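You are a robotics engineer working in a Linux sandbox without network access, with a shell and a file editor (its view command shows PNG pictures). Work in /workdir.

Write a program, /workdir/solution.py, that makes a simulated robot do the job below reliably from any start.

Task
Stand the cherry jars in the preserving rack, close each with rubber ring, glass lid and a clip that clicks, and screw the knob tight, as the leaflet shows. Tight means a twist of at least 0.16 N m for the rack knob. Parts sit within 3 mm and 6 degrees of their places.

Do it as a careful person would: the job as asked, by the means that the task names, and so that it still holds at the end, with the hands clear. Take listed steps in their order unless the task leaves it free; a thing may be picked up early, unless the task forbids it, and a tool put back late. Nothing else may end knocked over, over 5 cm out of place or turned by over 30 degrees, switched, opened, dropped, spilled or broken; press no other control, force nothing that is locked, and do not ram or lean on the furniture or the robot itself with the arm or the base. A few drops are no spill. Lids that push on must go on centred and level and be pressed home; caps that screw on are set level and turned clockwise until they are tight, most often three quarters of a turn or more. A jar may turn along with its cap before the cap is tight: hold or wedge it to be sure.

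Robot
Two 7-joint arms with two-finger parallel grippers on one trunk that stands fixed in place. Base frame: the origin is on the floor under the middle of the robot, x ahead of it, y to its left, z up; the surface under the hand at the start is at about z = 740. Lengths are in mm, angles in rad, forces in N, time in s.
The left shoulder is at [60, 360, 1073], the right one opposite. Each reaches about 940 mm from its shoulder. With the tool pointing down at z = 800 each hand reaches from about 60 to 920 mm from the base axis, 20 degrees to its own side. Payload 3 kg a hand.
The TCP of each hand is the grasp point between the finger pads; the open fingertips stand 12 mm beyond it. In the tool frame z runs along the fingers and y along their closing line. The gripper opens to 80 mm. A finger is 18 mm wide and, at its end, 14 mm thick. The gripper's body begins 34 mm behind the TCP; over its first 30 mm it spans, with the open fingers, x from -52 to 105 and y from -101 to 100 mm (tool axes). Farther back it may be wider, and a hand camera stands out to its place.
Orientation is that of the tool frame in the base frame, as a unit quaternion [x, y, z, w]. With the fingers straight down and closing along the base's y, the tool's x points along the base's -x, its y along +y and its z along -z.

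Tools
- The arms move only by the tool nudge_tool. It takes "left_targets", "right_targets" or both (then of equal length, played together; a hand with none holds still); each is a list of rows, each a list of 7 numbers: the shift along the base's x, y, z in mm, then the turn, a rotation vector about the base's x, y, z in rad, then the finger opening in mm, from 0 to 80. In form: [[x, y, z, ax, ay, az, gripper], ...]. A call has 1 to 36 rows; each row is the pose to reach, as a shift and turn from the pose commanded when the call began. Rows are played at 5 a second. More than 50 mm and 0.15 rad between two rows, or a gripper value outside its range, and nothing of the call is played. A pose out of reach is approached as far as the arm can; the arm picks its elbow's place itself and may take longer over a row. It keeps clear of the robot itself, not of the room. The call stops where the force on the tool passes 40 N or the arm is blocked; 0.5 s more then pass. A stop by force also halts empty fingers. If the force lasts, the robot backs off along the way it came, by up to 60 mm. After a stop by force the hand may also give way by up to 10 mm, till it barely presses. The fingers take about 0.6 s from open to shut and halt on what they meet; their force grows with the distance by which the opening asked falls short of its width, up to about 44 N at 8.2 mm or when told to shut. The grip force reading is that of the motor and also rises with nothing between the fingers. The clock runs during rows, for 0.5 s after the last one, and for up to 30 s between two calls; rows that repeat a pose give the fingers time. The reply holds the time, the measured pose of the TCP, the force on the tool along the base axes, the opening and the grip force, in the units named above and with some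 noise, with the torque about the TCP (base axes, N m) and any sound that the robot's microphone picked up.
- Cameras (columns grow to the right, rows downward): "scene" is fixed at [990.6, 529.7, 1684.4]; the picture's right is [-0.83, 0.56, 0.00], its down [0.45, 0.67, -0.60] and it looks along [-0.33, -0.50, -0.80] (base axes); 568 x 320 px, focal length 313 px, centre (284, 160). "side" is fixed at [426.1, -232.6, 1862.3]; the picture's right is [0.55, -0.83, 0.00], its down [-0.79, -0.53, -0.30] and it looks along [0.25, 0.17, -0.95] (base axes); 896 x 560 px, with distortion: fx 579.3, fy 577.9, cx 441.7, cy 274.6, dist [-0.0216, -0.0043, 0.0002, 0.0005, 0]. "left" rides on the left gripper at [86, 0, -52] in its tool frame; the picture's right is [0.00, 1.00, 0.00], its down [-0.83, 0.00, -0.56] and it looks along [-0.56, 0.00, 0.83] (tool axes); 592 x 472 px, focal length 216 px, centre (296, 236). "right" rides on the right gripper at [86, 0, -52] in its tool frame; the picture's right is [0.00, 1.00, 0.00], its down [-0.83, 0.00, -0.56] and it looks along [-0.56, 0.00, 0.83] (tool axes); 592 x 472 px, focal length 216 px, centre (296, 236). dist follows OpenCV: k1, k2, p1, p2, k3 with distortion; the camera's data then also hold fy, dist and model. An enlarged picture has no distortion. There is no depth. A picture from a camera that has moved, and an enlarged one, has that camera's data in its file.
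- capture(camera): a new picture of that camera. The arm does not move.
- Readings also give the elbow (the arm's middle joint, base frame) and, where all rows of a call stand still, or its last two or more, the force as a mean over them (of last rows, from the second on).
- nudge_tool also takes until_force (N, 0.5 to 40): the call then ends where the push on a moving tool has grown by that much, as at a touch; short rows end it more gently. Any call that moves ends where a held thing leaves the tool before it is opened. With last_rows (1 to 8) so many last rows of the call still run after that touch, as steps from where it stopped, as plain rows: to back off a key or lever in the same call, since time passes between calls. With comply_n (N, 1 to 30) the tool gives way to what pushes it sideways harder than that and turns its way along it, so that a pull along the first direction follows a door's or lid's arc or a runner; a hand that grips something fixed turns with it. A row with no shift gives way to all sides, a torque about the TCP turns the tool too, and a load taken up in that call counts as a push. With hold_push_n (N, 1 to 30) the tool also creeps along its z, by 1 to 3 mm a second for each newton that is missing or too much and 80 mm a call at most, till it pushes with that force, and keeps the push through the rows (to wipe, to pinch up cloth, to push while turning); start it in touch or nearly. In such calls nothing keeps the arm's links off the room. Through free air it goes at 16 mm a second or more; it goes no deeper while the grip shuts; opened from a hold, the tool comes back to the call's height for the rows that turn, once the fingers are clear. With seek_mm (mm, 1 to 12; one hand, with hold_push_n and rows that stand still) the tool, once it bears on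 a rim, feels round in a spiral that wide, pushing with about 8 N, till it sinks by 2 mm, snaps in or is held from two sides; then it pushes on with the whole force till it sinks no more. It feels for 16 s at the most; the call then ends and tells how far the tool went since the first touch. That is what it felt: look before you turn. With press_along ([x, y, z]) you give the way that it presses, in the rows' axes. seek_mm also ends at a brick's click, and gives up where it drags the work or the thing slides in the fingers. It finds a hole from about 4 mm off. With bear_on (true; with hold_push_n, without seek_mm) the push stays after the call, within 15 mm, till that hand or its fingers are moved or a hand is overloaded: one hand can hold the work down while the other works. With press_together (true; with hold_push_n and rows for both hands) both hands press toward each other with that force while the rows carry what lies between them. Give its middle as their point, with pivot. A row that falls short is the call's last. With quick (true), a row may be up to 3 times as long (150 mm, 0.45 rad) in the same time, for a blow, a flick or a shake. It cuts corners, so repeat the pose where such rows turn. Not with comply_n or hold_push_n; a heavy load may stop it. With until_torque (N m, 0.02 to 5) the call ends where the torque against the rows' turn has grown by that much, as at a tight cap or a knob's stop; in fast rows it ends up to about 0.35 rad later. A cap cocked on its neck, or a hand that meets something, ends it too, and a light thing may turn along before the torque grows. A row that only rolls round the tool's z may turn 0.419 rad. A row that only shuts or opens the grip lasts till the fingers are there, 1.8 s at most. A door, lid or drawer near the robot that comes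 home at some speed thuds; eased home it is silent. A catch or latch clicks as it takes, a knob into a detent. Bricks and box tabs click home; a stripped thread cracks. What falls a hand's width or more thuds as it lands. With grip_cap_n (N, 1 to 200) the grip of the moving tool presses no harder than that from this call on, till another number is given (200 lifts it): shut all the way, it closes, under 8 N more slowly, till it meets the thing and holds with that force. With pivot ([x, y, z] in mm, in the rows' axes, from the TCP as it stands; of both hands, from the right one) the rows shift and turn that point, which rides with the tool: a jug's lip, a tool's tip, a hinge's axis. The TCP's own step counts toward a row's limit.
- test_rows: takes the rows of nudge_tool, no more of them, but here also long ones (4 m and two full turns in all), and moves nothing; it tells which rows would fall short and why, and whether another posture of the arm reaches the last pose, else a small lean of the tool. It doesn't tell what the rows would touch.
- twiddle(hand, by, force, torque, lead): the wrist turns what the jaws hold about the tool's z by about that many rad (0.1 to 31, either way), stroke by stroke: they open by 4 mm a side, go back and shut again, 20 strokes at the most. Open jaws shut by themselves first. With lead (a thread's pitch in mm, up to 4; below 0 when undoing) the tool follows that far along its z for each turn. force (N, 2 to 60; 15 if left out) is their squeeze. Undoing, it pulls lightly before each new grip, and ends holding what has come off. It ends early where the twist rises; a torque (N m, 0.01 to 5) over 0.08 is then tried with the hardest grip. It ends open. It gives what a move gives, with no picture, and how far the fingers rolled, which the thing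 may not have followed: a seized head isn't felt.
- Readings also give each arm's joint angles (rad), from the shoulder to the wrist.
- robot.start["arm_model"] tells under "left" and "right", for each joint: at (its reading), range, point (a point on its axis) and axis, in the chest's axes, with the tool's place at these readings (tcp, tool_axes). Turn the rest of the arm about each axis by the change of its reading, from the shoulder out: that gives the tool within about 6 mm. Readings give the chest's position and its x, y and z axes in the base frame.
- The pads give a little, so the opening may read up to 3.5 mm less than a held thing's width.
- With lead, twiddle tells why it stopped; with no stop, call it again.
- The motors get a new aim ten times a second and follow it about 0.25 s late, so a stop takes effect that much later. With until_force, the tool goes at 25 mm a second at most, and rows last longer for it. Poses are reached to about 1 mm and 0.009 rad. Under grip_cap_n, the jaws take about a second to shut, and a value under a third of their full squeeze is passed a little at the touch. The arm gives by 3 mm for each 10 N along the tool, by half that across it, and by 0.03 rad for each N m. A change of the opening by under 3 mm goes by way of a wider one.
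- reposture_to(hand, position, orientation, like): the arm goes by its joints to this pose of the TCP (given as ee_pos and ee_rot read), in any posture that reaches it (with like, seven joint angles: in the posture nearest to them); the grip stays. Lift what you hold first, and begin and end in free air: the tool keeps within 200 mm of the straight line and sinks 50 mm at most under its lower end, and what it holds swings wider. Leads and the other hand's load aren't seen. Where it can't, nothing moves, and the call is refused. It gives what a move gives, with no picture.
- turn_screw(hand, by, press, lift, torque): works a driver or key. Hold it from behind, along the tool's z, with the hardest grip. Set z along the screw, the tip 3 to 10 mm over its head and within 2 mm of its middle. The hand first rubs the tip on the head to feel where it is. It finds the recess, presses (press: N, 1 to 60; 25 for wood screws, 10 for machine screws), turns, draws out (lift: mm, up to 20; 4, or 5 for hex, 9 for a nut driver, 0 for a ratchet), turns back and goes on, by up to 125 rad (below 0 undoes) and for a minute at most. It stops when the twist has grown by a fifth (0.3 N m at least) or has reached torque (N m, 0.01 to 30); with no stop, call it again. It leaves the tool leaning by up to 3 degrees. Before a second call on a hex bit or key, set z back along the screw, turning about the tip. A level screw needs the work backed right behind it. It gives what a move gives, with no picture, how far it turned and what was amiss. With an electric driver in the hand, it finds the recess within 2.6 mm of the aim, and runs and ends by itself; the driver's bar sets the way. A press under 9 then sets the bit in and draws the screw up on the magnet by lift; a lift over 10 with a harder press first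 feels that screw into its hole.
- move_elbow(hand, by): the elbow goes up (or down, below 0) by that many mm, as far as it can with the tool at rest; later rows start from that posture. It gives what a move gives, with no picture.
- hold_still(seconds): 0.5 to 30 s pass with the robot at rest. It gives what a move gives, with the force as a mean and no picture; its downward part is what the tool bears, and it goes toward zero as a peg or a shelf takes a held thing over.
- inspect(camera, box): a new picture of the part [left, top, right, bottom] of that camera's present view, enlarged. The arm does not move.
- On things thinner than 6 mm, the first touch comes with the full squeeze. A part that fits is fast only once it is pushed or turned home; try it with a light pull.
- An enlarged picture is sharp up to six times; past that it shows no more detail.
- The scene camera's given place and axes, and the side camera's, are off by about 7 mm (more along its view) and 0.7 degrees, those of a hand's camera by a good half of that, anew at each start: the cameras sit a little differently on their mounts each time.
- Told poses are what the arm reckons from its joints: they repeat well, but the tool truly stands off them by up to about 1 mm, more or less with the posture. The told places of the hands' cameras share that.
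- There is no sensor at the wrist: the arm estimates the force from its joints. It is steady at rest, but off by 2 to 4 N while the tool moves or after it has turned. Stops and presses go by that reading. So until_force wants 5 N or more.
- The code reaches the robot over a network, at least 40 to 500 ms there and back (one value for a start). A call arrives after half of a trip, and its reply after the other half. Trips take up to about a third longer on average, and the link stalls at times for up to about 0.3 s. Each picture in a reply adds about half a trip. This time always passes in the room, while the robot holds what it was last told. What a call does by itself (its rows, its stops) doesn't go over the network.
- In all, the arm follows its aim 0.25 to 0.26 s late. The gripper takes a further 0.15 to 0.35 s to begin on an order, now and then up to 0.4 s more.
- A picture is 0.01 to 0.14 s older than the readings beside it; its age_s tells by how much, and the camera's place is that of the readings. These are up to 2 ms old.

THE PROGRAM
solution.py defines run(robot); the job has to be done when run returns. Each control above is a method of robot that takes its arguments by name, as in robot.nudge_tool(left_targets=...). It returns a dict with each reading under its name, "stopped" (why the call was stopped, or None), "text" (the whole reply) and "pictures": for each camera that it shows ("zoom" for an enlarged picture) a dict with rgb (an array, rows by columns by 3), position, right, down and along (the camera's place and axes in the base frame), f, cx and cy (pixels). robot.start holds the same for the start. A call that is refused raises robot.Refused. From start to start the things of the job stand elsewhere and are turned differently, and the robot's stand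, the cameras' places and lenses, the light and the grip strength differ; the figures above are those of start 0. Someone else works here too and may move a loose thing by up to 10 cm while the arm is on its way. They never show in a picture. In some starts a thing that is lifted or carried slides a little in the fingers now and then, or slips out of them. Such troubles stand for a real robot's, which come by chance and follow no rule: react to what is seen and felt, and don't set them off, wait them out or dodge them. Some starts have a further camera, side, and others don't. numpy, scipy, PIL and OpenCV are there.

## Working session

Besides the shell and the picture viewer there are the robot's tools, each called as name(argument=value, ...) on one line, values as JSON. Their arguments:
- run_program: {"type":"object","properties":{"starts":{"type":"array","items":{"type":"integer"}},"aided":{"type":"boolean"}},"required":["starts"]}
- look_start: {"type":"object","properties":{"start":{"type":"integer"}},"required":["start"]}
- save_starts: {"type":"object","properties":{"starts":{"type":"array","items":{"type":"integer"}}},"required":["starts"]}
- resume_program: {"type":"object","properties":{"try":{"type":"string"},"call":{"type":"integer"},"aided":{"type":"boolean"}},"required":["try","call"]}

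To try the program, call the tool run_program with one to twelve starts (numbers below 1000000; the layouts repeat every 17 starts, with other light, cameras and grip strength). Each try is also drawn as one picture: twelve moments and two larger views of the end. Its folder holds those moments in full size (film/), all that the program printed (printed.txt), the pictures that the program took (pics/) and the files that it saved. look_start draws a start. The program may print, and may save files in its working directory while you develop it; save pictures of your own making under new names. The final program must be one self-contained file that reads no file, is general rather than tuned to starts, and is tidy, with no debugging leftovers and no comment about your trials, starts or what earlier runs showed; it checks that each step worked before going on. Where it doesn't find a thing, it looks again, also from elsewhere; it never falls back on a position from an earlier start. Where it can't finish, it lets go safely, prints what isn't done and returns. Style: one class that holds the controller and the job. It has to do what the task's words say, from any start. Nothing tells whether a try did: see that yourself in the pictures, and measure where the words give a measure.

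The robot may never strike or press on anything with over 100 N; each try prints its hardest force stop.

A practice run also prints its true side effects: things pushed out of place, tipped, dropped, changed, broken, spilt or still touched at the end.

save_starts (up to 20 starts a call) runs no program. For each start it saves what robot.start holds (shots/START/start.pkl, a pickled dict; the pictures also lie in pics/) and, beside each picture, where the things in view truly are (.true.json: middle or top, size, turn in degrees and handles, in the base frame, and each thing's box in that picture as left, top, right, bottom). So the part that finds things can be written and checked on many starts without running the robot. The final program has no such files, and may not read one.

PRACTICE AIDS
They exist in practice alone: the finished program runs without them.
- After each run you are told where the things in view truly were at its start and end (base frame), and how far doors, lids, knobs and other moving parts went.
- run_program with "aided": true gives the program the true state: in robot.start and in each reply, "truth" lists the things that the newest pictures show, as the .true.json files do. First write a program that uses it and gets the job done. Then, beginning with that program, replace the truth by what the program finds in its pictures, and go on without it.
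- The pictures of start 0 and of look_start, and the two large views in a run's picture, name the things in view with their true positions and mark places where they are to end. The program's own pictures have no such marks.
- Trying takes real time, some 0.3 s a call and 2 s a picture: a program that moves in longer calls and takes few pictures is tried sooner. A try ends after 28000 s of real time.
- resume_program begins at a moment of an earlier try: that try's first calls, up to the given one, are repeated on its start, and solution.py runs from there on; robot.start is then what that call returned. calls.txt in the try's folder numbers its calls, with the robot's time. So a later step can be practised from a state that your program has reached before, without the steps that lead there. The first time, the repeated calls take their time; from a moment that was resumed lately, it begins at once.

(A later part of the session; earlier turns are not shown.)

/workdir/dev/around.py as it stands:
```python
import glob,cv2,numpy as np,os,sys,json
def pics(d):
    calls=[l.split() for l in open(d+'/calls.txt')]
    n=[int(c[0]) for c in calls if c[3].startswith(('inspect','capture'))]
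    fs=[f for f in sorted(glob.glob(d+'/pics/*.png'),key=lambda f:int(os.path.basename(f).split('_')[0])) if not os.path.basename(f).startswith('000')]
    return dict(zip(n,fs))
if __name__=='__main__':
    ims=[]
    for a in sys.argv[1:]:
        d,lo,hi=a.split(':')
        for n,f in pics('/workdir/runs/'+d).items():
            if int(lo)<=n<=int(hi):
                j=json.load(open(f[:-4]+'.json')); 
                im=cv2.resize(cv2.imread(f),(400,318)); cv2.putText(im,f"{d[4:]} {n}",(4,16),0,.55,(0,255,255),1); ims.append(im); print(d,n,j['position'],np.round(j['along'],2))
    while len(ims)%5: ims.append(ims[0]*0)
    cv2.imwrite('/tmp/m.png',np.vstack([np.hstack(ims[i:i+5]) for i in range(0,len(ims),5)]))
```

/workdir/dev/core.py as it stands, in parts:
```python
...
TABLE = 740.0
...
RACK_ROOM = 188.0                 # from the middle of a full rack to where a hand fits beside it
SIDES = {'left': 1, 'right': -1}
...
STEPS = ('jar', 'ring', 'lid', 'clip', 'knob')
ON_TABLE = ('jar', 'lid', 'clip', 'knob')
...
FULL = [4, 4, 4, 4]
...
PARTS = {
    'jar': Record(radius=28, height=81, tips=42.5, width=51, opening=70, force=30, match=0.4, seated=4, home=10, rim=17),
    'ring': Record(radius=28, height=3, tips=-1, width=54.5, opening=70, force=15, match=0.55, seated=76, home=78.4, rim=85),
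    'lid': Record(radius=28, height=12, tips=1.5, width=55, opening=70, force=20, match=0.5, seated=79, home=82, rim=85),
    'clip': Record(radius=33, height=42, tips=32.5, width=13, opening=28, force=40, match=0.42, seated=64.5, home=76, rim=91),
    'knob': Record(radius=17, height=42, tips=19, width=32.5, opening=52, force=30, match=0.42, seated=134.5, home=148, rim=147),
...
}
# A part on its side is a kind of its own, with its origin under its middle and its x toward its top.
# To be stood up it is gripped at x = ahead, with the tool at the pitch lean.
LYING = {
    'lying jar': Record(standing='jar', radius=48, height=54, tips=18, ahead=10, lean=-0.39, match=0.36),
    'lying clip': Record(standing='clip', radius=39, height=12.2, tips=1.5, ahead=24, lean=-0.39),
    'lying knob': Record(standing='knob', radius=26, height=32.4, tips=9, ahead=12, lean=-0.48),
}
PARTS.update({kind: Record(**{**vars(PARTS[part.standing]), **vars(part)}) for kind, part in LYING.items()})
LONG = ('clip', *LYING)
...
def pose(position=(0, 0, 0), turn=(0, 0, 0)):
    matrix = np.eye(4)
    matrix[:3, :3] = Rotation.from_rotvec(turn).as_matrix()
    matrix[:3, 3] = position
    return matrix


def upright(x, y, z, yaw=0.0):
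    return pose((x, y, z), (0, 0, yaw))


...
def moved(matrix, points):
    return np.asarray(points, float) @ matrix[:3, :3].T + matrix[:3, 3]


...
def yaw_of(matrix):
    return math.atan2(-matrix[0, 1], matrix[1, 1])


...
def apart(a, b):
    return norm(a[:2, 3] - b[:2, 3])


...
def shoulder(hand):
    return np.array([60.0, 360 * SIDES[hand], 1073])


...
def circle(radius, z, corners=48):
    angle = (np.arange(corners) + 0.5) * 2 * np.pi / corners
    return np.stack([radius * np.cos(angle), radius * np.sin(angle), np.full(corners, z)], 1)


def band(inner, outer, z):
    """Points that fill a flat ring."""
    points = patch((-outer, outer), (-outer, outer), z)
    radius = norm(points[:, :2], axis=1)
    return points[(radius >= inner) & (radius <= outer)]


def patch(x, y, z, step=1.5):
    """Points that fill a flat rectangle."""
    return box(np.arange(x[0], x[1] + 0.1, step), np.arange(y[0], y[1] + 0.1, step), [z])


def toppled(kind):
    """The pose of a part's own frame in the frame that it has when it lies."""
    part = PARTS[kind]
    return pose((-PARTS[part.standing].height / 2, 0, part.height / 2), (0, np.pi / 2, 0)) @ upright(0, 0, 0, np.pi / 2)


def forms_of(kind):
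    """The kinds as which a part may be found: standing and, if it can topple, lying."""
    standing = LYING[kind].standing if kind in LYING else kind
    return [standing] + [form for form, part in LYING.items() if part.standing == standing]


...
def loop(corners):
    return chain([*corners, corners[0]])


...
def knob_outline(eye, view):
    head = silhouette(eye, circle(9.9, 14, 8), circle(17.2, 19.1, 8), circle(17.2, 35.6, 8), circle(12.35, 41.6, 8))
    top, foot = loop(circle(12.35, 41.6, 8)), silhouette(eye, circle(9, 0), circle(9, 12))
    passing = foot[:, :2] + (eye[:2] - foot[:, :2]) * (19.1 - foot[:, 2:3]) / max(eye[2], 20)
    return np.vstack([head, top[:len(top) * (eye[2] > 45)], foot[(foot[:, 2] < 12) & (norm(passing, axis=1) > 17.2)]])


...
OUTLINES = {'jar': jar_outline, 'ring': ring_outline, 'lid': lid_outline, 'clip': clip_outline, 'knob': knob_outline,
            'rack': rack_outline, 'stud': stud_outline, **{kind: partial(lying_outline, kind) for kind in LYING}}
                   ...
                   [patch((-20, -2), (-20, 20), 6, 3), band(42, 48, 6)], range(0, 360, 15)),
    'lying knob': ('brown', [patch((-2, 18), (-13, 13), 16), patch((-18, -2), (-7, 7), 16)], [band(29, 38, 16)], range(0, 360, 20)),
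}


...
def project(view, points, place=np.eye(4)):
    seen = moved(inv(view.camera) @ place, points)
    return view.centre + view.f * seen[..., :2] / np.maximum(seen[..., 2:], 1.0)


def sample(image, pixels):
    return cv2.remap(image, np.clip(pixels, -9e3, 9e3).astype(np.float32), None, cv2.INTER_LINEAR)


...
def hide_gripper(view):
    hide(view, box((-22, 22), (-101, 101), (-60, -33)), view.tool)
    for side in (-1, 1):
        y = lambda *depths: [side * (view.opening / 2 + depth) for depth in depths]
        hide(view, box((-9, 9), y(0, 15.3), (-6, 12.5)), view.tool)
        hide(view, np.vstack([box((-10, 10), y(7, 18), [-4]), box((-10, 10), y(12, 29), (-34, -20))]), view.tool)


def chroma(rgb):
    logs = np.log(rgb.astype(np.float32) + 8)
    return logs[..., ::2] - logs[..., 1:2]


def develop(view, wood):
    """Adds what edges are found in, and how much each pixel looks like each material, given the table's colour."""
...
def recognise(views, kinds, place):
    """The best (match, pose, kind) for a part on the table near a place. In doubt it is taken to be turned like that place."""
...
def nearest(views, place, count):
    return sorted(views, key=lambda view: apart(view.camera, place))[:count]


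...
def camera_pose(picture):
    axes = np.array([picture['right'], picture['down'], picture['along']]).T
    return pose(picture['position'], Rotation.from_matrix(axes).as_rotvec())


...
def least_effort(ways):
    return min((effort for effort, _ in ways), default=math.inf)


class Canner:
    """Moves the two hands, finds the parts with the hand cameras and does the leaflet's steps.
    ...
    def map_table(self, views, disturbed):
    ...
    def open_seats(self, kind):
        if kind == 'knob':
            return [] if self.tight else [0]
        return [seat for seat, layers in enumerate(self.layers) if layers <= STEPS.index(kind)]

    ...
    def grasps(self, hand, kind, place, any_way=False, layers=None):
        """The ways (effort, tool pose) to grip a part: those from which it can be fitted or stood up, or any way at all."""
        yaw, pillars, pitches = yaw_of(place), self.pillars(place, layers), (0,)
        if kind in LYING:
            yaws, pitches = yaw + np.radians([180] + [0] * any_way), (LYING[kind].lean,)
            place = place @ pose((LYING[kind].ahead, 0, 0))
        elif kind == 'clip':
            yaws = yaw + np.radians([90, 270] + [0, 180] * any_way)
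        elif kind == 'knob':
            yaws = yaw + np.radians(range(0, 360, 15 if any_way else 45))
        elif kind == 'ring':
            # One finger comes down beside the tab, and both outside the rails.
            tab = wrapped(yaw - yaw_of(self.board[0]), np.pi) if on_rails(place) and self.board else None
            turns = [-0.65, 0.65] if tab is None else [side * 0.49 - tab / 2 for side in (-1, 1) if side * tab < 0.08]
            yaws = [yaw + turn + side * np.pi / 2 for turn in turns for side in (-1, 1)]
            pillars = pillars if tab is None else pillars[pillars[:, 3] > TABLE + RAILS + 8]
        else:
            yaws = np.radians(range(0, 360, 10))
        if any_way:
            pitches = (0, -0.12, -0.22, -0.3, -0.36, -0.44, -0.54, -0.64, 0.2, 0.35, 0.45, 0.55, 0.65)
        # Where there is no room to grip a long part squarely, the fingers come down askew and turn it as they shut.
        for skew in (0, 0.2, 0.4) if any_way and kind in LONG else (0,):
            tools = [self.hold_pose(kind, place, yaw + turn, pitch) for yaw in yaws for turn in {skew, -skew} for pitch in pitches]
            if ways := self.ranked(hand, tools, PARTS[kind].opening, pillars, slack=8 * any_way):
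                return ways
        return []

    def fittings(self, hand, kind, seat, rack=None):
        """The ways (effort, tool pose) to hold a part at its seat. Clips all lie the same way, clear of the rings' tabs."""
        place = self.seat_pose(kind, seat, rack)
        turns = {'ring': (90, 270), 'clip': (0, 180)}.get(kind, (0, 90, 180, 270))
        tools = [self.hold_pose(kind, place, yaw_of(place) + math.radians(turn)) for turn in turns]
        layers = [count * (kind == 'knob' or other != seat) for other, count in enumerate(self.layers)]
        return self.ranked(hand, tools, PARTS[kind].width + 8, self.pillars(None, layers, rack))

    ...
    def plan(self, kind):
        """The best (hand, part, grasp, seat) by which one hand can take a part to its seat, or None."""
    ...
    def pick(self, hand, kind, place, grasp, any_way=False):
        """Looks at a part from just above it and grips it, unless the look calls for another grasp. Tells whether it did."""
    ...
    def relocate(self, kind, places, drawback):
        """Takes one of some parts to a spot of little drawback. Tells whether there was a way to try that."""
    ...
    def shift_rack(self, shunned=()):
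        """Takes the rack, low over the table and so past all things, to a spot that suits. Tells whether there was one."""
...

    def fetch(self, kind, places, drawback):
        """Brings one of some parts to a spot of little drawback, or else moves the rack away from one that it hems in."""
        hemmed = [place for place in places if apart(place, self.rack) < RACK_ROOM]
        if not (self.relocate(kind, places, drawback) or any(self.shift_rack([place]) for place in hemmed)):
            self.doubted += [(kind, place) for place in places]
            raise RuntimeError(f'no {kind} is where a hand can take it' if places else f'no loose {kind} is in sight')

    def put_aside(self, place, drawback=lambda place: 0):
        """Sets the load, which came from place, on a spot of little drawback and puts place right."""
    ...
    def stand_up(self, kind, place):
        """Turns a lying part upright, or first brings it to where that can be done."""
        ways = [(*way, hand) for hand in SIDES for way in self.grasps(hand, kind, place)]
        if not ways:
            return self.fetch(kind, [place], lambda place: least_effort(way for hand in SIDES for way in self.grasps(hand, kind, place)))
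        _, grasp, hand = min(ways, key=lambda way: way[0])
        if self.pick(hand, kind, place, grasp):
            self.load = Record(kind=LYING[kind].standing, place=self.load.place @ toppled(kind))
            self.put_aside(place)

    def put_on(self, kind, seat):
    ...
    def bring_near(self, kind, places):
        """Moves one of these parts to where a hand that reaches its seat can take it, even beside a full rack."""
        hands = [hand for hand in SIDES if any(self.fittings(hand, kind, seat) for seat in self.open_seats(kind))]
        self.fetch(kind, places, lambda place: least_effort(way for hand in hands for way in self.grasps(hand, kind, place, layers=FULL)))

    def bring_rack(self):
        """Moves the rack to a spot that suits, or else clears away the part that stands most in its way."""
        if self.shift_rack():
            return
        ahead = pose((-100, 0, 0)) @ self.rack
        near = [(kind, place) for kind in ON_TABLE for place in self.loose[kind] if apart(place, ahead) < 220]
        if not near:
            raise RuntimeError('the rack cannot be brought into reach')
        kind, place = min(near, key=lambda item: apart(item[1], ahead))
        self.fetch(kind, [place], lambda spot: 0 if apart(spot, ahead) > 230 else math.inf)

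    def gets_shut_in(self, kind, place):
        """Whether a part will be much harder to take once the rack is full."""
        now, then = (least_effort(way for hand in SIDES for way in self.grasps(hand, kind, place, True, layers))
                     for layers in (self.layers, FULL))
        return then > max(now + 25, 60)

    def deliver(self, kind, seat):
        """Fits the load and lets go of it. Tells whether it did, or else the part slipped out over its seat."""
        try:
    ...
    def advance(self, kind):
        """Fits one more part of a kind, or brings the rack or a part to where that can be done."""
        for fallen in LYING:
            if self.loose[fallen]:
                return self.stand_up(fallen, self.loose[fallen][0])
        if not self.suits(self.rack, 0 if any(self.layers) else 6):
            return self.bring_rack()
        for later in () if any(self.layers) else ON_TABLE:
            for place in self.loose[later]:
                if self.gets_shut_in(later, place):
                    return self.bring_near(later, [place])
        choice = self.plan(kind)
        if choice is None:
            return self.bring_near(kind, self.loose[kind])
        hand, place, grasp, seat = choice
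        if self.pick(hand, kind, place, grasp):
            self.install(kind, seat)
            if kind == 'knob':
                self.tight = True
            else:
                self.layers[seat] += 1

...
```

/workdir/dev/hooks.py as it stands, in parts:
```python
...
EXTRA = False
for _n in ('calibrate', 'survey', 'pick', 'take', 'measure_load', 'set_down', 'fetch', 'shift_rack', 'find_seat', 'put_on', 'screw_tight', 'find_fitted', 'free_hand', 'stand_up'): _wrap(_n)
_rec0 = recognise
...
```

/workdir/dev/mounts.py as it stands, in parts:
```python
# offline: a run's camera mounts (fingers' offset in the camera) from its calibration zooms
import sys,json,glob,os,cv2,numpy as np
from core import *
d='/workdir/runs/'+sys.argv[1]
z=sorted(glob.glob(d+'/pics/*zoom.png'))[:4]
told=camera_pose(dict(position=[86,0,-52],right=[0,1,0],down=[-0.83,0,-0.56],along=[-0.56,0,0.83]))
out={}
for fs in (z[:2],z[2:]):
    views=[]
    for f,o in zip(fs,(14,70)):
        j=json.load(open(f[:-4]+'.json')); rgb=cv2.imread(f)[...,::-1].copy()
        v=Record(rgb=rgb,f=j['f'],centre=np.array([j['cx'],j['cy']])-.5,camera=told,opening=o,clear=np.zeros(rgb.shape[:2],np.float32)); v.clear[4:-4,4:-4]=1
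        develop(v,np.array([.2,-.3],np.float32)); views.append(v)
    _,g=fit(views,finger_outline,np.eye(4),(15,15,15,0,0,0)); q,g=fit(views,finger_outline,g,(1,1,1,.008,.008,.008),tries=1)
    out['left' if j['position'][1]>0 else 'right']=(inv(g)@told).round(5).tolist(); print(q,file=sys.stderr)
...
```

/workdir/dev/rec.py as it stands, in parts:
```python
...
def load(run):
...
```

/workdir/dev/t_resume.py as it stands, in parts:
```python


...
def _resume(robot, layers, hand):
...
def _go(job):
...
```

View /tmp/a.png

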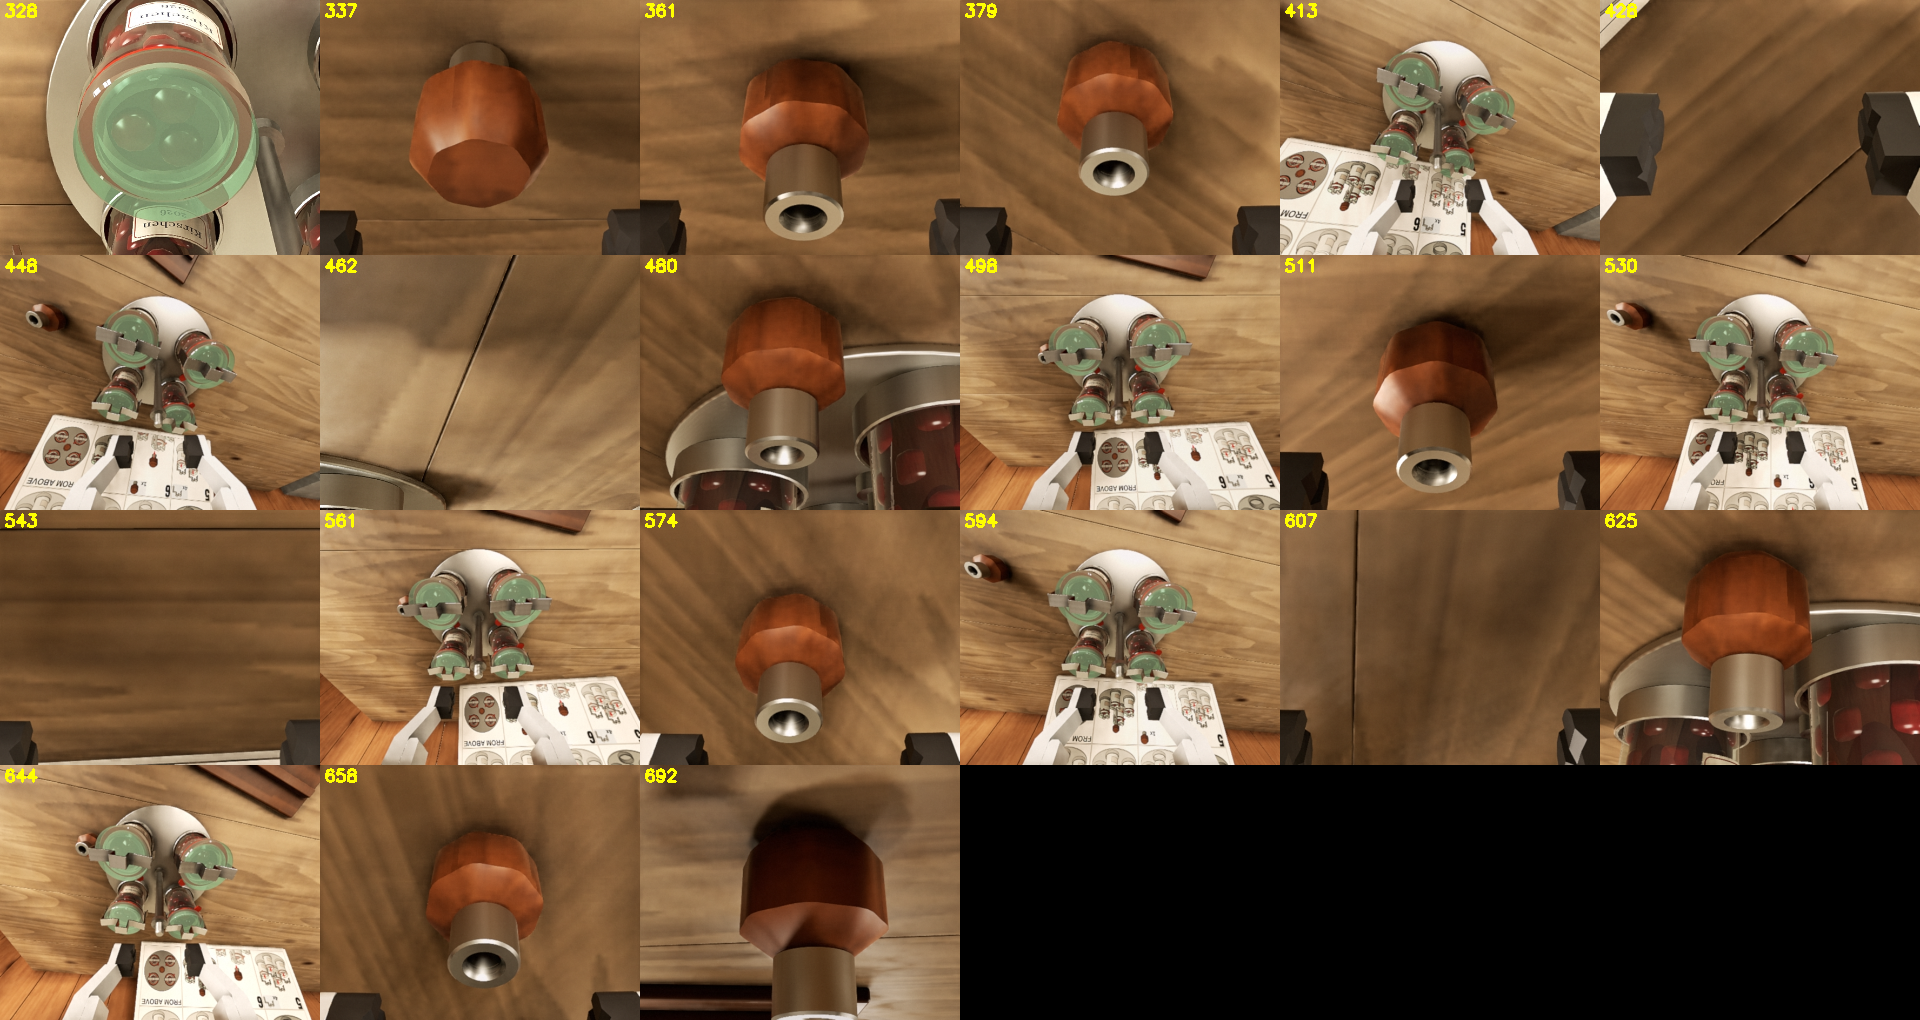

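View /tmp/b.png

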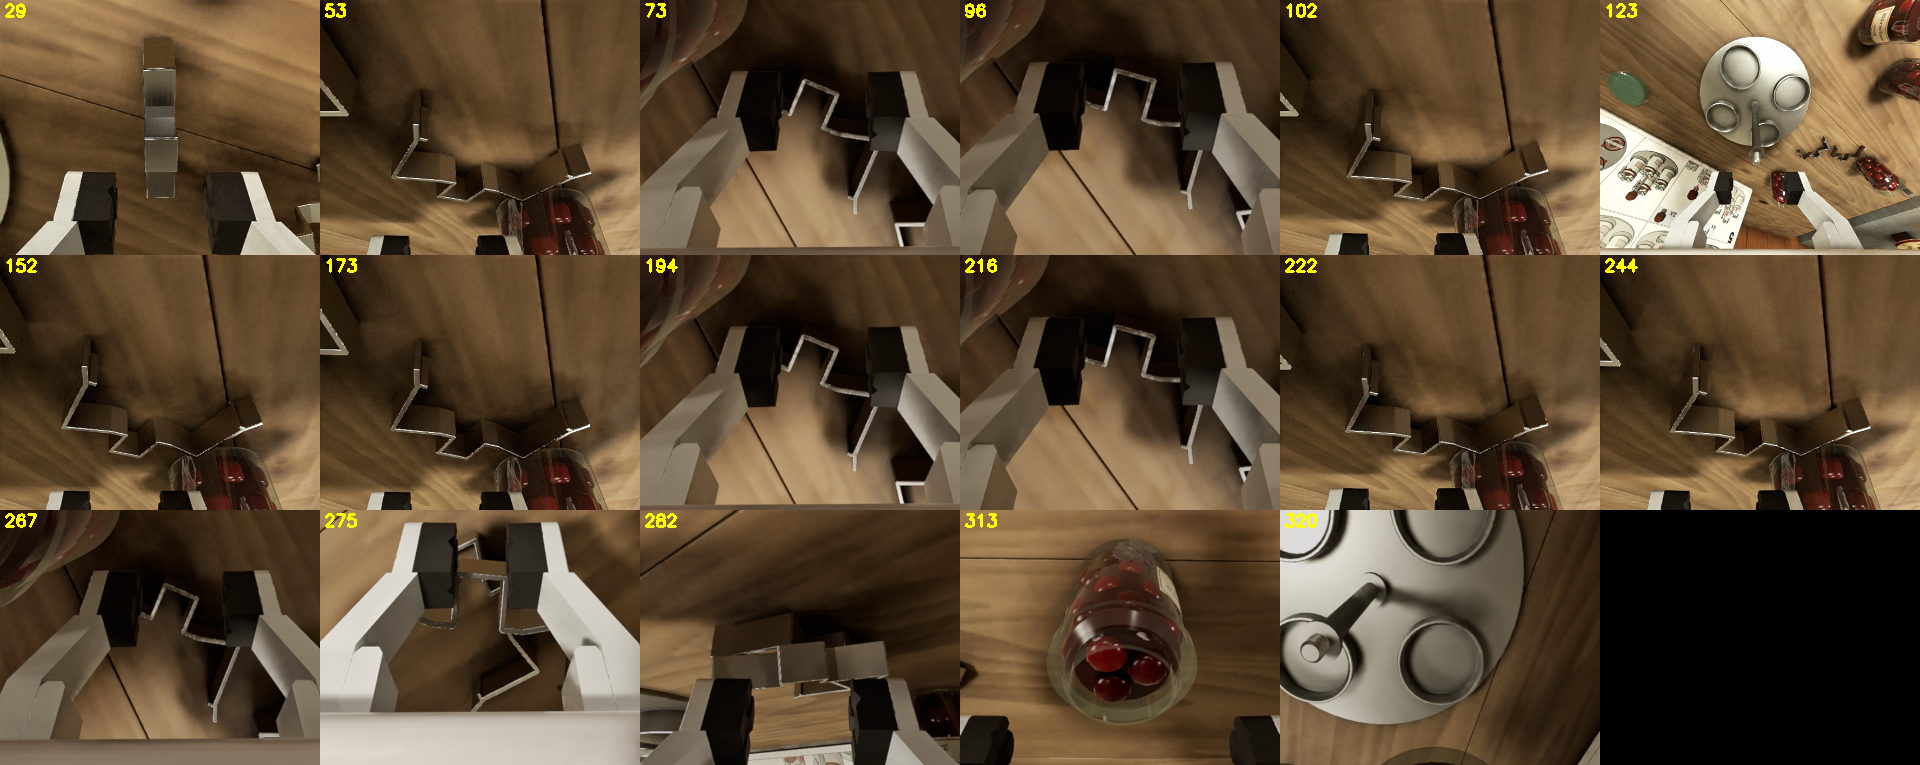

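```bash
cd /workdir/dev; sed -n 26,60p ../runs/035_start99991/calls.txt | tr '\n' ';'; echo; python3 mounts.py 035_start99991 > /tmp/m99991.py; python3 mounts.py 035_start54321 > /tmp/m54321.py; cat > off.py <<'E'
import sys,json,cv2,numpy as np,math
from core import *
from around import pics
np.set_printoptions(suppress=True, precision=2, linewidth=200)
TOLD=camera_pose(dict(position=[86,0,-52],right=[0,1,0],down=[-0.83,0,-0.56],along=[-0.56,0,0.83]))
def mounts(run):
    g={}; exec(open('/tmp/m%s.py'%run.split('start')[1]).read(),g); return {h:np.array(m) for h,m in g['MOUNTS'].items()}
def view(run,n,hand,opening,wood=None):
    f=pics('/workdir/runs/'+run)[n]; j=json.load(open(f[:-4]+'.json')); rgb=cv2.imread(f)[...,::-1].copy()
    if hand is None: hand='left' if 'left' in f.split('/')[-1] else 'right'
    tool=camera_pose(j)@inv(TOLD)
    v=Record(rgb=rgb,f=j['f'],centre=np.array([j['cx'],j['cy']])-.5,tool=tool,camera=tool@mounts(run)[hand],opening=opening,clear=np.zeros(rgb.shape[:2],np.float32),hand=hand,n=n); v.clear[4:-4,4:-4]=1
    develop(v,np.array([.2,-.3],np.float32) if wood is None else wood[hand]); hide_gripper(v); return v
def survey_views(run,ns,opening=70):
    vs=[view(run,n,None,opening) for n in ns]; wood={}
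    spots=patch((480, 900), (-450, 450), TABLE, 8)
    for h in SIDES:
        wood[h]=np.median(np.vstack([chroma(sample(v.rgb,project(v,spots)[None]))[sample(v.clear,project(v,spots)[None])>.99] for v in vs if v.hand==h]),0)
    for v in vs: develop(v,wood[v.hand])
    return vs,wood
def draw(v,kind,place,col=(0,255,0),im=None):
    im=v.rgb[...,::-1].copy() if im is None else im
    for x,y in project(v,OUTLINES[kind](moved(inv(place),v.camera[:3,3]),v)[:,:3],place)[::2]: cv2.circle(im,(int(round(x)),int(round(y))),1,col,-1)
    return im
def F(m): return f"{m[:3,3].round(1)} y{math.degrees(math.atan2(m[1,0],m[0,0])):.0f}"
def job_for(vs,layers,disturbed=True):
    job=Canner.__new__(Canner); job.table=job.leaflet=job.rack=None; job.board=[]; job.loose={k:[] for k in (*STEPS,*LYING)}; job.layers=list(layers); job.tight=False; job.failed=[]; job.doubted=[]; job.hand='left'; job.load=None
    job.map_table(vs,disturbed); return job
E
cat > o1.py <<'E'
from off import *
run='035_start99991'
vs,wood=survey_views(run,[38,40,42,45,47,49]); job=job_for(vs,[0]*4)
for k,l in job.loose.items(): print(k,*map(F,l))
ims=[]
for n in (53,73,102,152,267):
    v=view(run,n,'left',28,wood)
    c=v.camera; ray=c[:3,:3]@[*( (np.array(v.rgb.shape[1::-1])/2-v.centre)/v.f),1]; p=c[:3,3]+ray*(746-c[2,3])/ray[2]
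    q,P,k=recognise([v],forms_of('clip'),upright(p[0],p[1],TABLE)); print(n,p,round(q,2),k,F(P)); ims.append(draw(v,k,P))
ims.append(cv2.resize(nearest(vs,P,1)[0].rgb[...,::-1],ims[0].shape[1::-1]))
cv2.imwrite('/tmp/a.png',np.vstack([np.hstack(ims[:3]),np.hstack(ims[3:])]))
E
time python3 o1.py
```

```text
26 74.8 s nudge_tool;27 79.6 s nudge_tool;28 85.4 s nudge_tool;29 85.7 s inspect;30 88.0 s nudge_tool;31 89.3 s nudge_tool;32 92.3 s nudge_tool;33 94.0 s nudge_tool;34 96.8 s nudge_tool;35 98.0 s nudge_tool;36 99.7 s nudge_tool;37 103.7 s nudge_tool;38 104.1 s capture;39 106.7 s nudge_tool;40 107.0 s capture;41 109.5 s nudge_tool;42 109.8 s capture;43 113.8 s nudge_tool;44 115.5 s nudge_tool;45 115.8 s capture;46 118.3 s nudge_tool;47 118.6 s capture;48 121.2 s nudge_tool;49 121.5 s capture;50 154.9 s nudge_tool;51 160.2 s nudge_tool;52 167.2 s nudge_tool;53 167.6 s inspect;54 175.1 s nudge_tool;55 176.3 s nudge_tool;56 178.8 s nudge_tool;57 181.1 s nudge_tool;58 185.8 s nudge_tool;59 186.2 s capture;60 188.6 s nudge_tool;
jar [339.2  74.8 740. ] y0 [650.5 207.  740. ] y0 [472.1 338.  740. ] y0 [346.9 171.5 740. ] y0
ring [ 368.2 -380.3  756. ] y7 [ 366.3 -305.4  756. ] y11 [ 370.1 -455.1  756. ] y-15 [ 364.2 -230.3  756. ] y-9
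lid [ 492.2 -192.8  740. ] y0 [ 648.1 -159.9  740. ] y-0 [ 472.2 -386.9  740. ] y0 [ 605.9 -280.3  740. ] y0
clip [341.6 470.2 740. ] y121 [449.4 503.  740. ] y94
knob [ 484.6 -259.6  740. ] y0
lying jar
lying clip [489.1 265.  740. ] y40 [532.1 199.8 740. ] y75
lying knob
53 [470.08 246.36 746.  ] 0.52 lying clip [477.1 268.7 740. ] y40
73 [487.16 267.4  746.  ] 0.56 lying clip [487.8 267.3 740. ] y38
102 [468.05 247.92 746.  ] 0.55 lying clip [476.6 269.  740. ] y40
152 [467.83 251.51 746.  ] 0.55 lying clip [476.4 268.8 740. ] y41
267 [483.74 266.51 746.  ] 0.6 lying clip [485.6 267.9 740. ] y400.8095694980360475
0.7485619626008653
0.6784067805124943
0.7857810358632388

real	1m35.867s
user	1m35.062s
sys	0m1.387s
```

View /tmp/a.png

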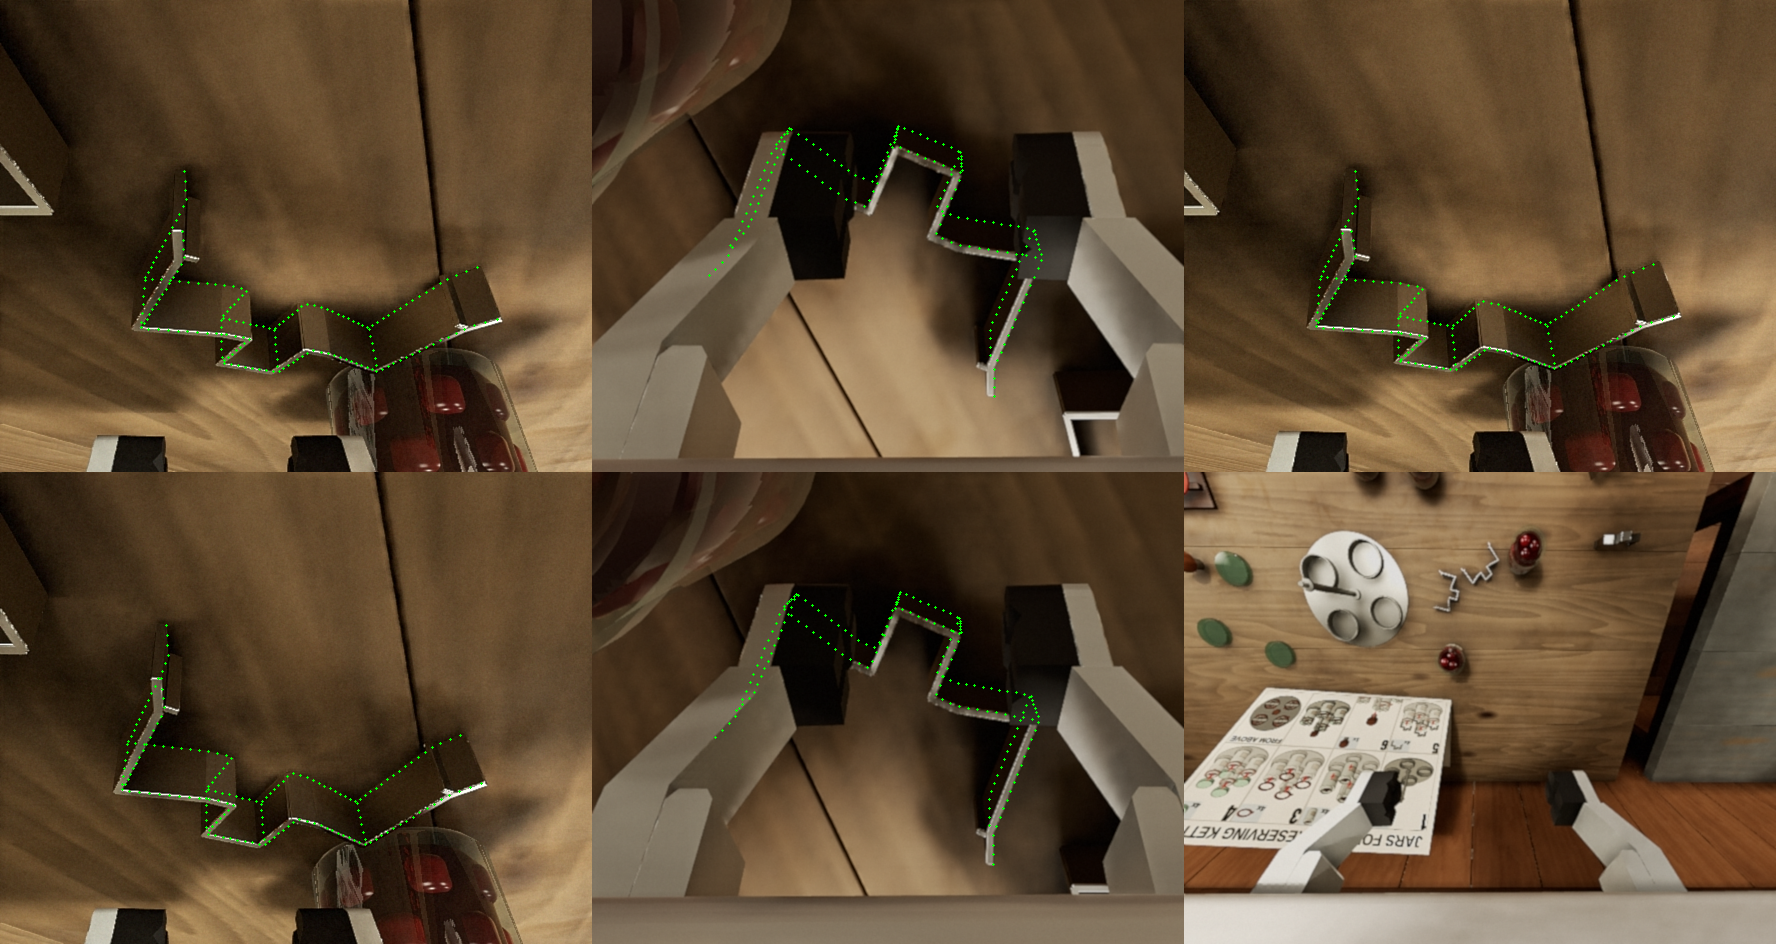

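```bash
cd /workdir/dev; python3 - <<'E'
def sub(fn, pairs):
    s=open(fn).read()
    for a,b in pairs:
        assert s.count(a)==1,(s.count(a),a)
        s=s.replace(a,b)
    open(fn,'w').write(s)
sub('head.py',[
("""# A part on its side is a kind of its own, with its origin under its middle and its x toward its top.
# To be stood up it is gripped at x = ahead, with the tool at the pitch lean.
LYING = {
    'lying jar': Record(standing='jar', radius=48, height=54, tips=18, ahead=10, lean=-0.39, match=0.36),
    'lying clip': Record(standing='clip', radius=39, height=12.2, tips=1.5, ahead=24, lean=-0.39),
    'lying knob': Record(standing='knob', radius=26, height=32.4, tips=9, ahead=12, lean=-0.48),
}
""","""# A part that has fallen over, by the angle fall toward its x, is a kind of its own with its origin under its middle.
# To be stood up it is gripped at x = ahead, with the tool at the pitch lean.
LYING = {
    'lying jar': Record(standing='jar', fall=np.pi / 2, radius=48, height=54, tips=18, ahead=10, lean=-0.39, match=0.36),
    'lying clip': Record(standing='clip', fall=np.pi / 2, radius=39, height=12.2, tips=1.5, ahead=24, lean=-0.39),
    'lying knob': Record(standing='knob', fall=np.pi / 2, radius=26, height=32.4, tips=9, ahead=12, lean=-0.48),
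    'upturned knob': Record(standing='knob', fall=np.pi, tips=10.5, ahead=0, lean=-0.44),
}
"""),
("""def toppled(kind):
    \"\"\"The pose of a part's own frame in the frame that it has when it lies.\"\"\"
    part = PARTS[kind]
    return pose((-PARTS[part.standing].height / 2, 0, part.height / 2), (0, np.pi / 2, 0)) @ upright(0, 0, 0, np.pi / 2)
""","""def tipped(kind, before, angle):
    \"\"\"In a part's frame, the frame of the kind that it was before it tipped by an angle toward its x.\"\"\"
    return pose((0, 0, PARTS[kind].height / 2), (0, angle, 0)) @ pose((0, 0, -PARTS[before].height / 2))


def toppled(kind):
    \"\"\"The pose of a part's own frame in the frame that it has when it lies.\"\"\"
    return tipped(kind, PARTS[kind].standing, PARTS[kind].fall) @ upright(0, 0, 0, np.pi / 2)
"""),
("""    return np.vstack([head, top[:len(top) * (eye[2] > 45)], foot[(foot[:, 2] < 12) & (norm(passing, axis=1) > 17.2)]])
""","""    end = [top] if eye[2] > 45 else [loop(circle(8.2, 0)), loop(circle(4.9, 0))] if eye[2] < -20 else []
    return np.vstack([head, *end, foot[(foot[:, 2] < 12) & (norm(passing, axis=1) > 17.2)]])
"""),
("""[band(29, 38, 16)], range(0, 360, 20)),
""","""[band(29, 38, 16)], range(0, 360, 20)),
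    'upturned knob': ('brown', [band(0, 15, 6), band(10, 16, 20)], [band(23, 32, 14)], [0]),
"""),
])
sub('job.py',[
("""            yaws, pitches = yaw + np.radians([180] + [0] * any_way), (LYING[kind].lean,)
            place = place @ pose((LYING[kind].ahead, 0, 0))
""","""            yaws = yaw + np.radians(range(0, 360, 45) if kind == 'upturned knob' else [180] + [0] * any_way)
            place, pitches = place @ pose((LYING[kind].ahead, 0, 0)), (LYING[kind].lean,)
"""),
("""        # Where there is no room to grip a long part squarely, the fingers come down askew and turn it as they shut.
        for skew in (0, 0.2, 0.4) if any_way and kind in LONG else (0,):
""","""        # Where there is no room to grip a long part squarely, the fingers come down askew and turn it as they shut.
        # On a lying clip they would land on its shoulder.
        for skew in (0, 0.2, 0.4) if any_way and kind in LONG and kind != 'lying clip' else (0,):
"""),
("""    def fetch(self, kind, places, drawback):
        \"\"\"Brings one of some parts to a spot of little drawback, or else moves the rack away from one that it hems in.\"\"\"
        hemmed = [place for place in places if apart(place, self.rack) < RACK_ROOM]
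        if not (self.relocate(kind, places, drawback) or any(self.shift_rack([place]) for place in hemmed)):
            self.doubted += [(kind, place) for place in places]
            raise RuntimeError(f'no {kind} is where a hand can take it' if places else f'no loose {kind} is in sight')
""","""    def make_room(self, places):
        \"\"\"Moves the rack away from one of some parts that it hems in. Tells whether there was a way to try that.\"\"\"
        return any(self.shift_rack([place]) for place in places if apart(place, self.rack) < RACK_ROOM)
"""),
("""        \"\"\"Turns a lying part upright, or first brings it to where that can be done.\"\"\"
        ways = [(*way, hand) for hand in SIDES for way in self.grasps(hand, kind, place)]
        if not ways:
            return self.fetch(kind, [place], lambda place: least_effort(way for hand in SIDES for way in self.grasps(hand, kind, place)))
        _, grasp, hand = min(ways, key=lambda way: way[0])
        if self.pick(hand, kind, place, grasp):
            self.load = Record(kind=LYING[kind].standing, place=self.load.place @ toppled(kind))
            self.put_aside(place)
""","""        \"\"\"Turns a fallen part up, or first brings it to where that can be done. Tells whether there was a way to try that.\"\"\"
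        ways = [(*way, hand) for hand in SIDES for way in self.grasps(hand, kind, place)]
        if not ways:
            return self.relocate(kind, [place], lambda place: least_effort(way for hand in SIDES for way in self.grasps(hand, kind, place)))
        _, grasp, hand = min(ways, key=lambda way: way[0])
        if self.pick(hand, kind, place, grasp):
            held = inv(self.tool()) @ upright(*moved(self.tool(), self.load.place[:3, 3]), yaw_of(self.tool()) + np.pi)
            if kind == 'upturned knob':       # it goes by way of its side, and sinks the last few degrees by itself
                self.load = Record(kind='lying knob', place=held @ tipped(kind, 'lying knob', 1.3))
            else:
                self.load = Record(kind=LYING[kind].standing, place=held @ toppled(kind))
            self.put_aside(place)
        return True
"""),
("""        \"\"\"Moves one of these parts to where a hand that reaches its seat can take it, even beside a full rack.\"\"\"
        hands = [hand for hand in SIDES if any(self.fittings(hand, kind, seat) for seat in self.open_seats(kind))]
        self.fetch(kind, places, lambda place: least_effort(way for hand in hands for way in self.grasps(hand, kind, place, layers=FULL)))
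""","""        \"\"\"Moves one of these parts to where a hand that reaches its seat can take it, even beside a full rack, if there is a way.\"\"\"
        hands = [hand for hand in SIDES if any(self.fittings(hand, kind, seat) for seat in self.open_seats(kind))]
        return self.relocate(kind, places, lambda place: least_effort(way for hand in hands for way in self.grasps(hand, kind, place, layers=FULL)))
"""),
("""        if self.shift_rack():
            return
        ahead = pose((-100, 0, 0)) @ self.rack
        near = [(kind, place) for kind in ON_TABLE for place in self.loose[kind] if apart(place, ahead) < 220]
        if not near:
            raise RuntimeError('the rack cannot be brought into reach')
        kind, place = min(near, key=lambda item: apart(item[1], ahead))
        self.fetch(kind, [place], lambda spot: 0 if apart(spot, ahead) > 230 else math.inf)
""","""        ahead = pose((-100, 0, 0)) @ self.rack
        near = [(kind, place) for kind in ON_TABLE for place in self.loose[kind] if apart(place, ahead) < 220]
        near.sort(key=lambda item: apart(item[1], ahead))
        away = lambda spot: 0 if apart(spot, ahead) > 230 else math.inf
        if not (self.shift_rack() or any(self.relocate(kind, [place], away) for kind, place in near)):
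            self.doubted += near[:1]
            raise RuntimeError('the rack cannot be brought into reach')

    def bring_part(self, kind):
        \"\"\"Brings a part to where it can be fitted from, or else moves the rack out of its way.\"\"\"
        parts = [(form, place) for form in forms_of(kind) for place in self.loose[form]]
        if not (self.bring_near(kind, self.loose[kind]) or self.make_room(place for _, place in parts)):
            self.doubted += parts
            raise RuntimeError(f'no {kind} is where a hand can take it' if parts else f'no loose {kind} is in sight')
"""),
("""        \"\"\"Fits one more part of a kind, or brings the rack or a part to where that can be done.\"\"\"
        for fallen in LYING:
            if self.loose[fallen]:
                return self.stand_up(fallen, self.loose[fallen][0])
""","""        \"\"\"Fits one more part of a kind, or brings the rack or a part to where that can be done.

        Fallen parts come first, but one that is hemmed in waits till the table is emptier.
        \"\"\"
        if any(self.stand_up(fallen, place) for fallen in LYING for place in self.loose[fallen]):
            return
"""),
("""                if self.gets_shut_in(later, place):
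                    return self.bring_near(later, [place])
        choice = self.plan(kind)
        if choice is None:
            return self.bring_near(kind, self.loose[kind])
""","""                if self.gets_shut_in(later, place) and (self.bring_near(later, [place]) or self.make_room([place])):
                    return
        choice = self.plan(kind)
        if choice is None:
            return self.bring_part(kind)
"""),
])
E
sed -i "s/'fetch', /'relocate', 'bring_part', /" hooks.py; grep -n fetch job.py hooks.py; cat head.py job.py > core.py
cat > o2.py <<'E'
from off import *
from multiprocessing import Pool
run='035_start54321'
def one(n):
    v=view(run,n,'right',52); c=v.camera; ray=c[:3,:3]@[*((np.array(v.rgb.shape[1::-1])/2-v.centre)/v.f),1]; p=c[:3,3]+ray*(761-c[2,3])/ray[2]
    r=[recognise([v],[k],upright(p[0],p[1],TABLE)) for k in forms_of('knob')]
    print(n,*[f'{k} {q:.2f} {F(P)}' for q,P,k in r],flush=True); q,P,k=max(r,key=lambda i:i[0]); return cv2.resize(draw(v,k,P),(592,472))
def two(ns):
    vs,wood=survey_views(run,ns); job=job_for(vs,[4]*4); print(ns,{k:list(map(F,l)) for k,l in job.loose.items() if l},flush=True)
if __name__=='__main__':
    cv2.setNumThreads(1)
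    with Pool(8) as p:
        s=p.map_async(two,[[346,348,350,353,355,357],[364,366,368,371,373,375]]); ims=p.map(one,[337,361,379,480,625,692]); s.get()
    cv2.imwrite('/tmp/a.png',np.vstack([np.hstack(ims[:3]),np.hstack(ims[3:])]))
E
nproc; time OMP_NUM_THREADS=1 OPENBLAS_NUM_THREADS=1 python3 o2.py
```

```text
2
379 knob 0.25 [ 638.8 -361.1  740. ] y10 lying knob 0.35 [ 645.1 -357.9  740. ] y-149 upturned knob 0.48 [ 640.6 -360.5  740. ] y-17
480 knob 0.27 [ 634.7 -416.5  740. ] y7 lying knob 0.36 [ 638.8 -420.2  740. ] y-112 upturned knob 0.44 [ 637.1 -424.6  740. ] y-21
337 knob 0.57 [ 661.3 -298.3  740. ] y-17 lying knob 0.32 [ 673.5 -296.   740. ] y-104 upturned knob 0.23 [ 665.  -297.5  740. ] y114
625 knob 0.31 [ 628.4 -476.9  740. ] y-155 lying knob 0.36 [ 627.8 -478.7  740. ] y-113 upturned knob 0.43 [ 626.3 -482.5  740. ] y66
692 knob 0.27 [ 643.6 -481.2  740. ] y-8 lying knob 0.32 [ 622.9 -483.6  740. ] y5 upturned knob 0.49 [ 627.3 -482.   740. ] y-111
[364, 366, 368, 371, 373, 375] {'upturned knob': ['[ 641.4 -359.5  740. ] y-2']}
[346, 348, 350, 353, 355, 357] {'upturned knob': ['[ 641.8 -359.8  740. ] y-0']}
361 knob 0.23 [ 638.9 -358.5  740. ] y3 lying knob 0.30 [ 639.7 -366.   740. ] y95 upturned knob 0.46 [ 640.8 -359.6  740. ] y-14
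real	1m25.713s
user	2m41.733s
sys	0m5.493s
```

View /tmp/a.png

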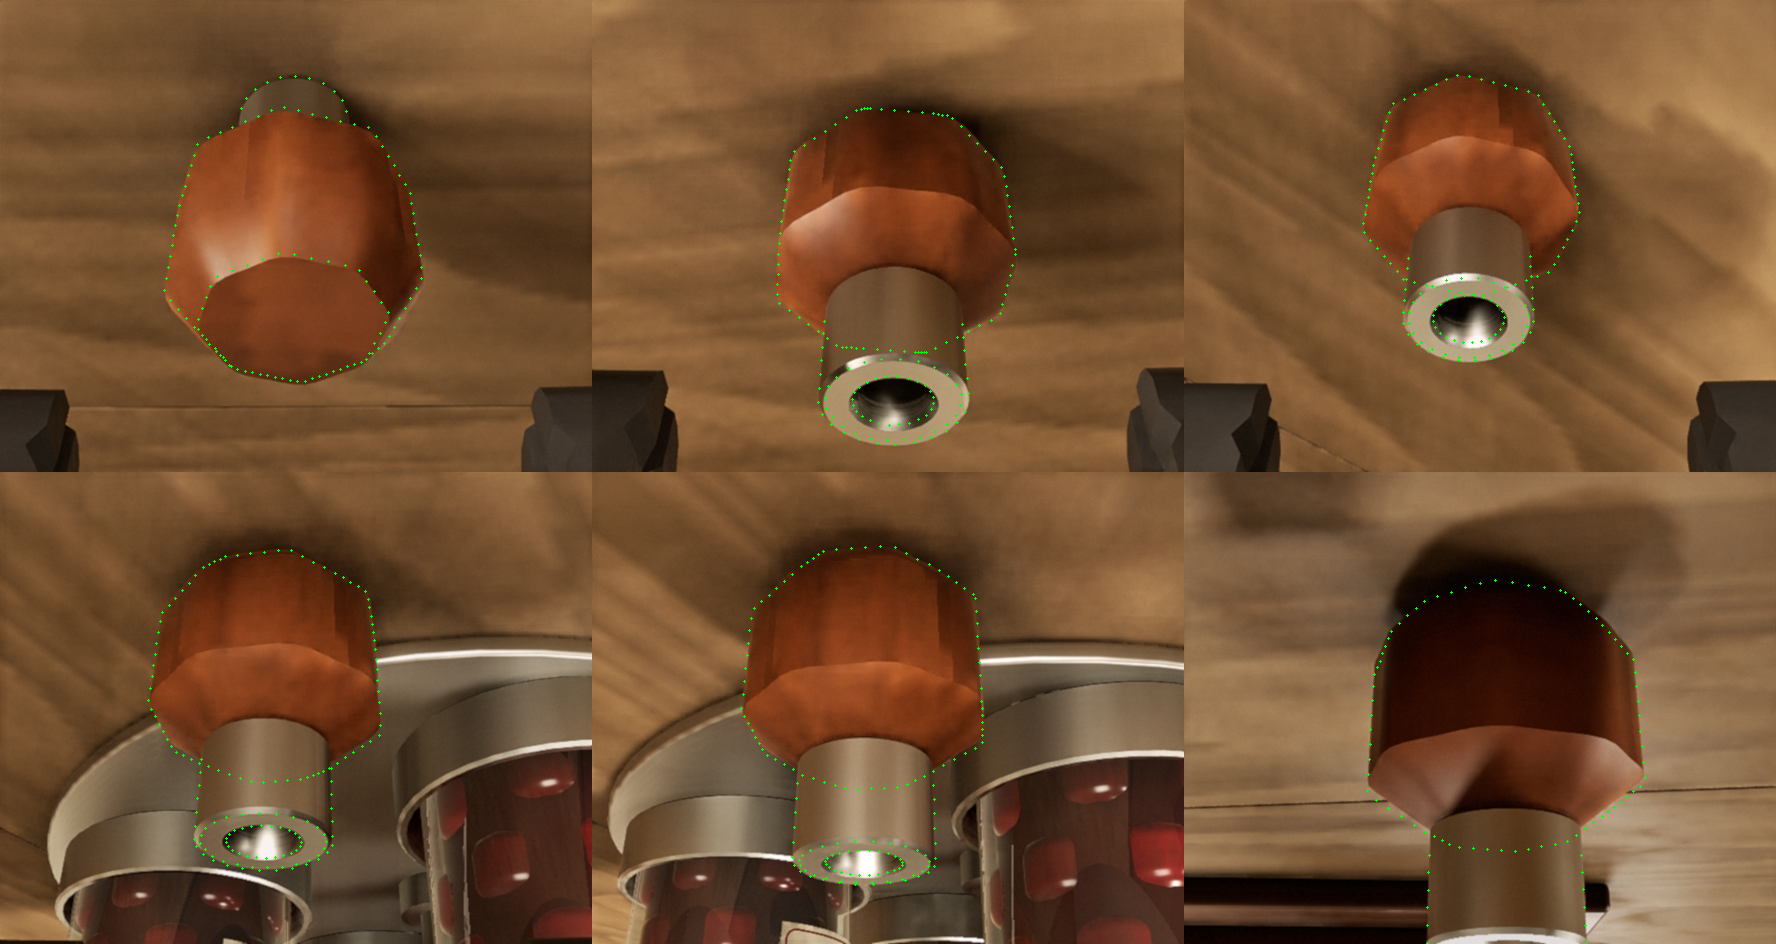

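```bash
cd /workdir/dev; sed -i 's/\[loop(circle(8.2, 0)), loop(circle(4.9, 0))\]/[loop(circle(5.3, 0))]/; s/tips=10.5, ahead=0, lean=-0.44)/tips=10.5, ahead=0, lean=-0.44, match=0.38)/' head.py; cat head.py job.py > core.py
(cat core.py hooks.py t_resume.py /tmp/m54321.py; cat <<'E'
def run(robot):
    job = _resume(robot, [4, 4, 4, 4], 'right'); job.mount = {h: np.array(m) for h, m in MOUNTS.items()}
    job.told_mount = {h: m.copy() for h, m in job.told_mount.items()}
    _go(job)
E
) > ../solution.py
```

```text
(no output)
```

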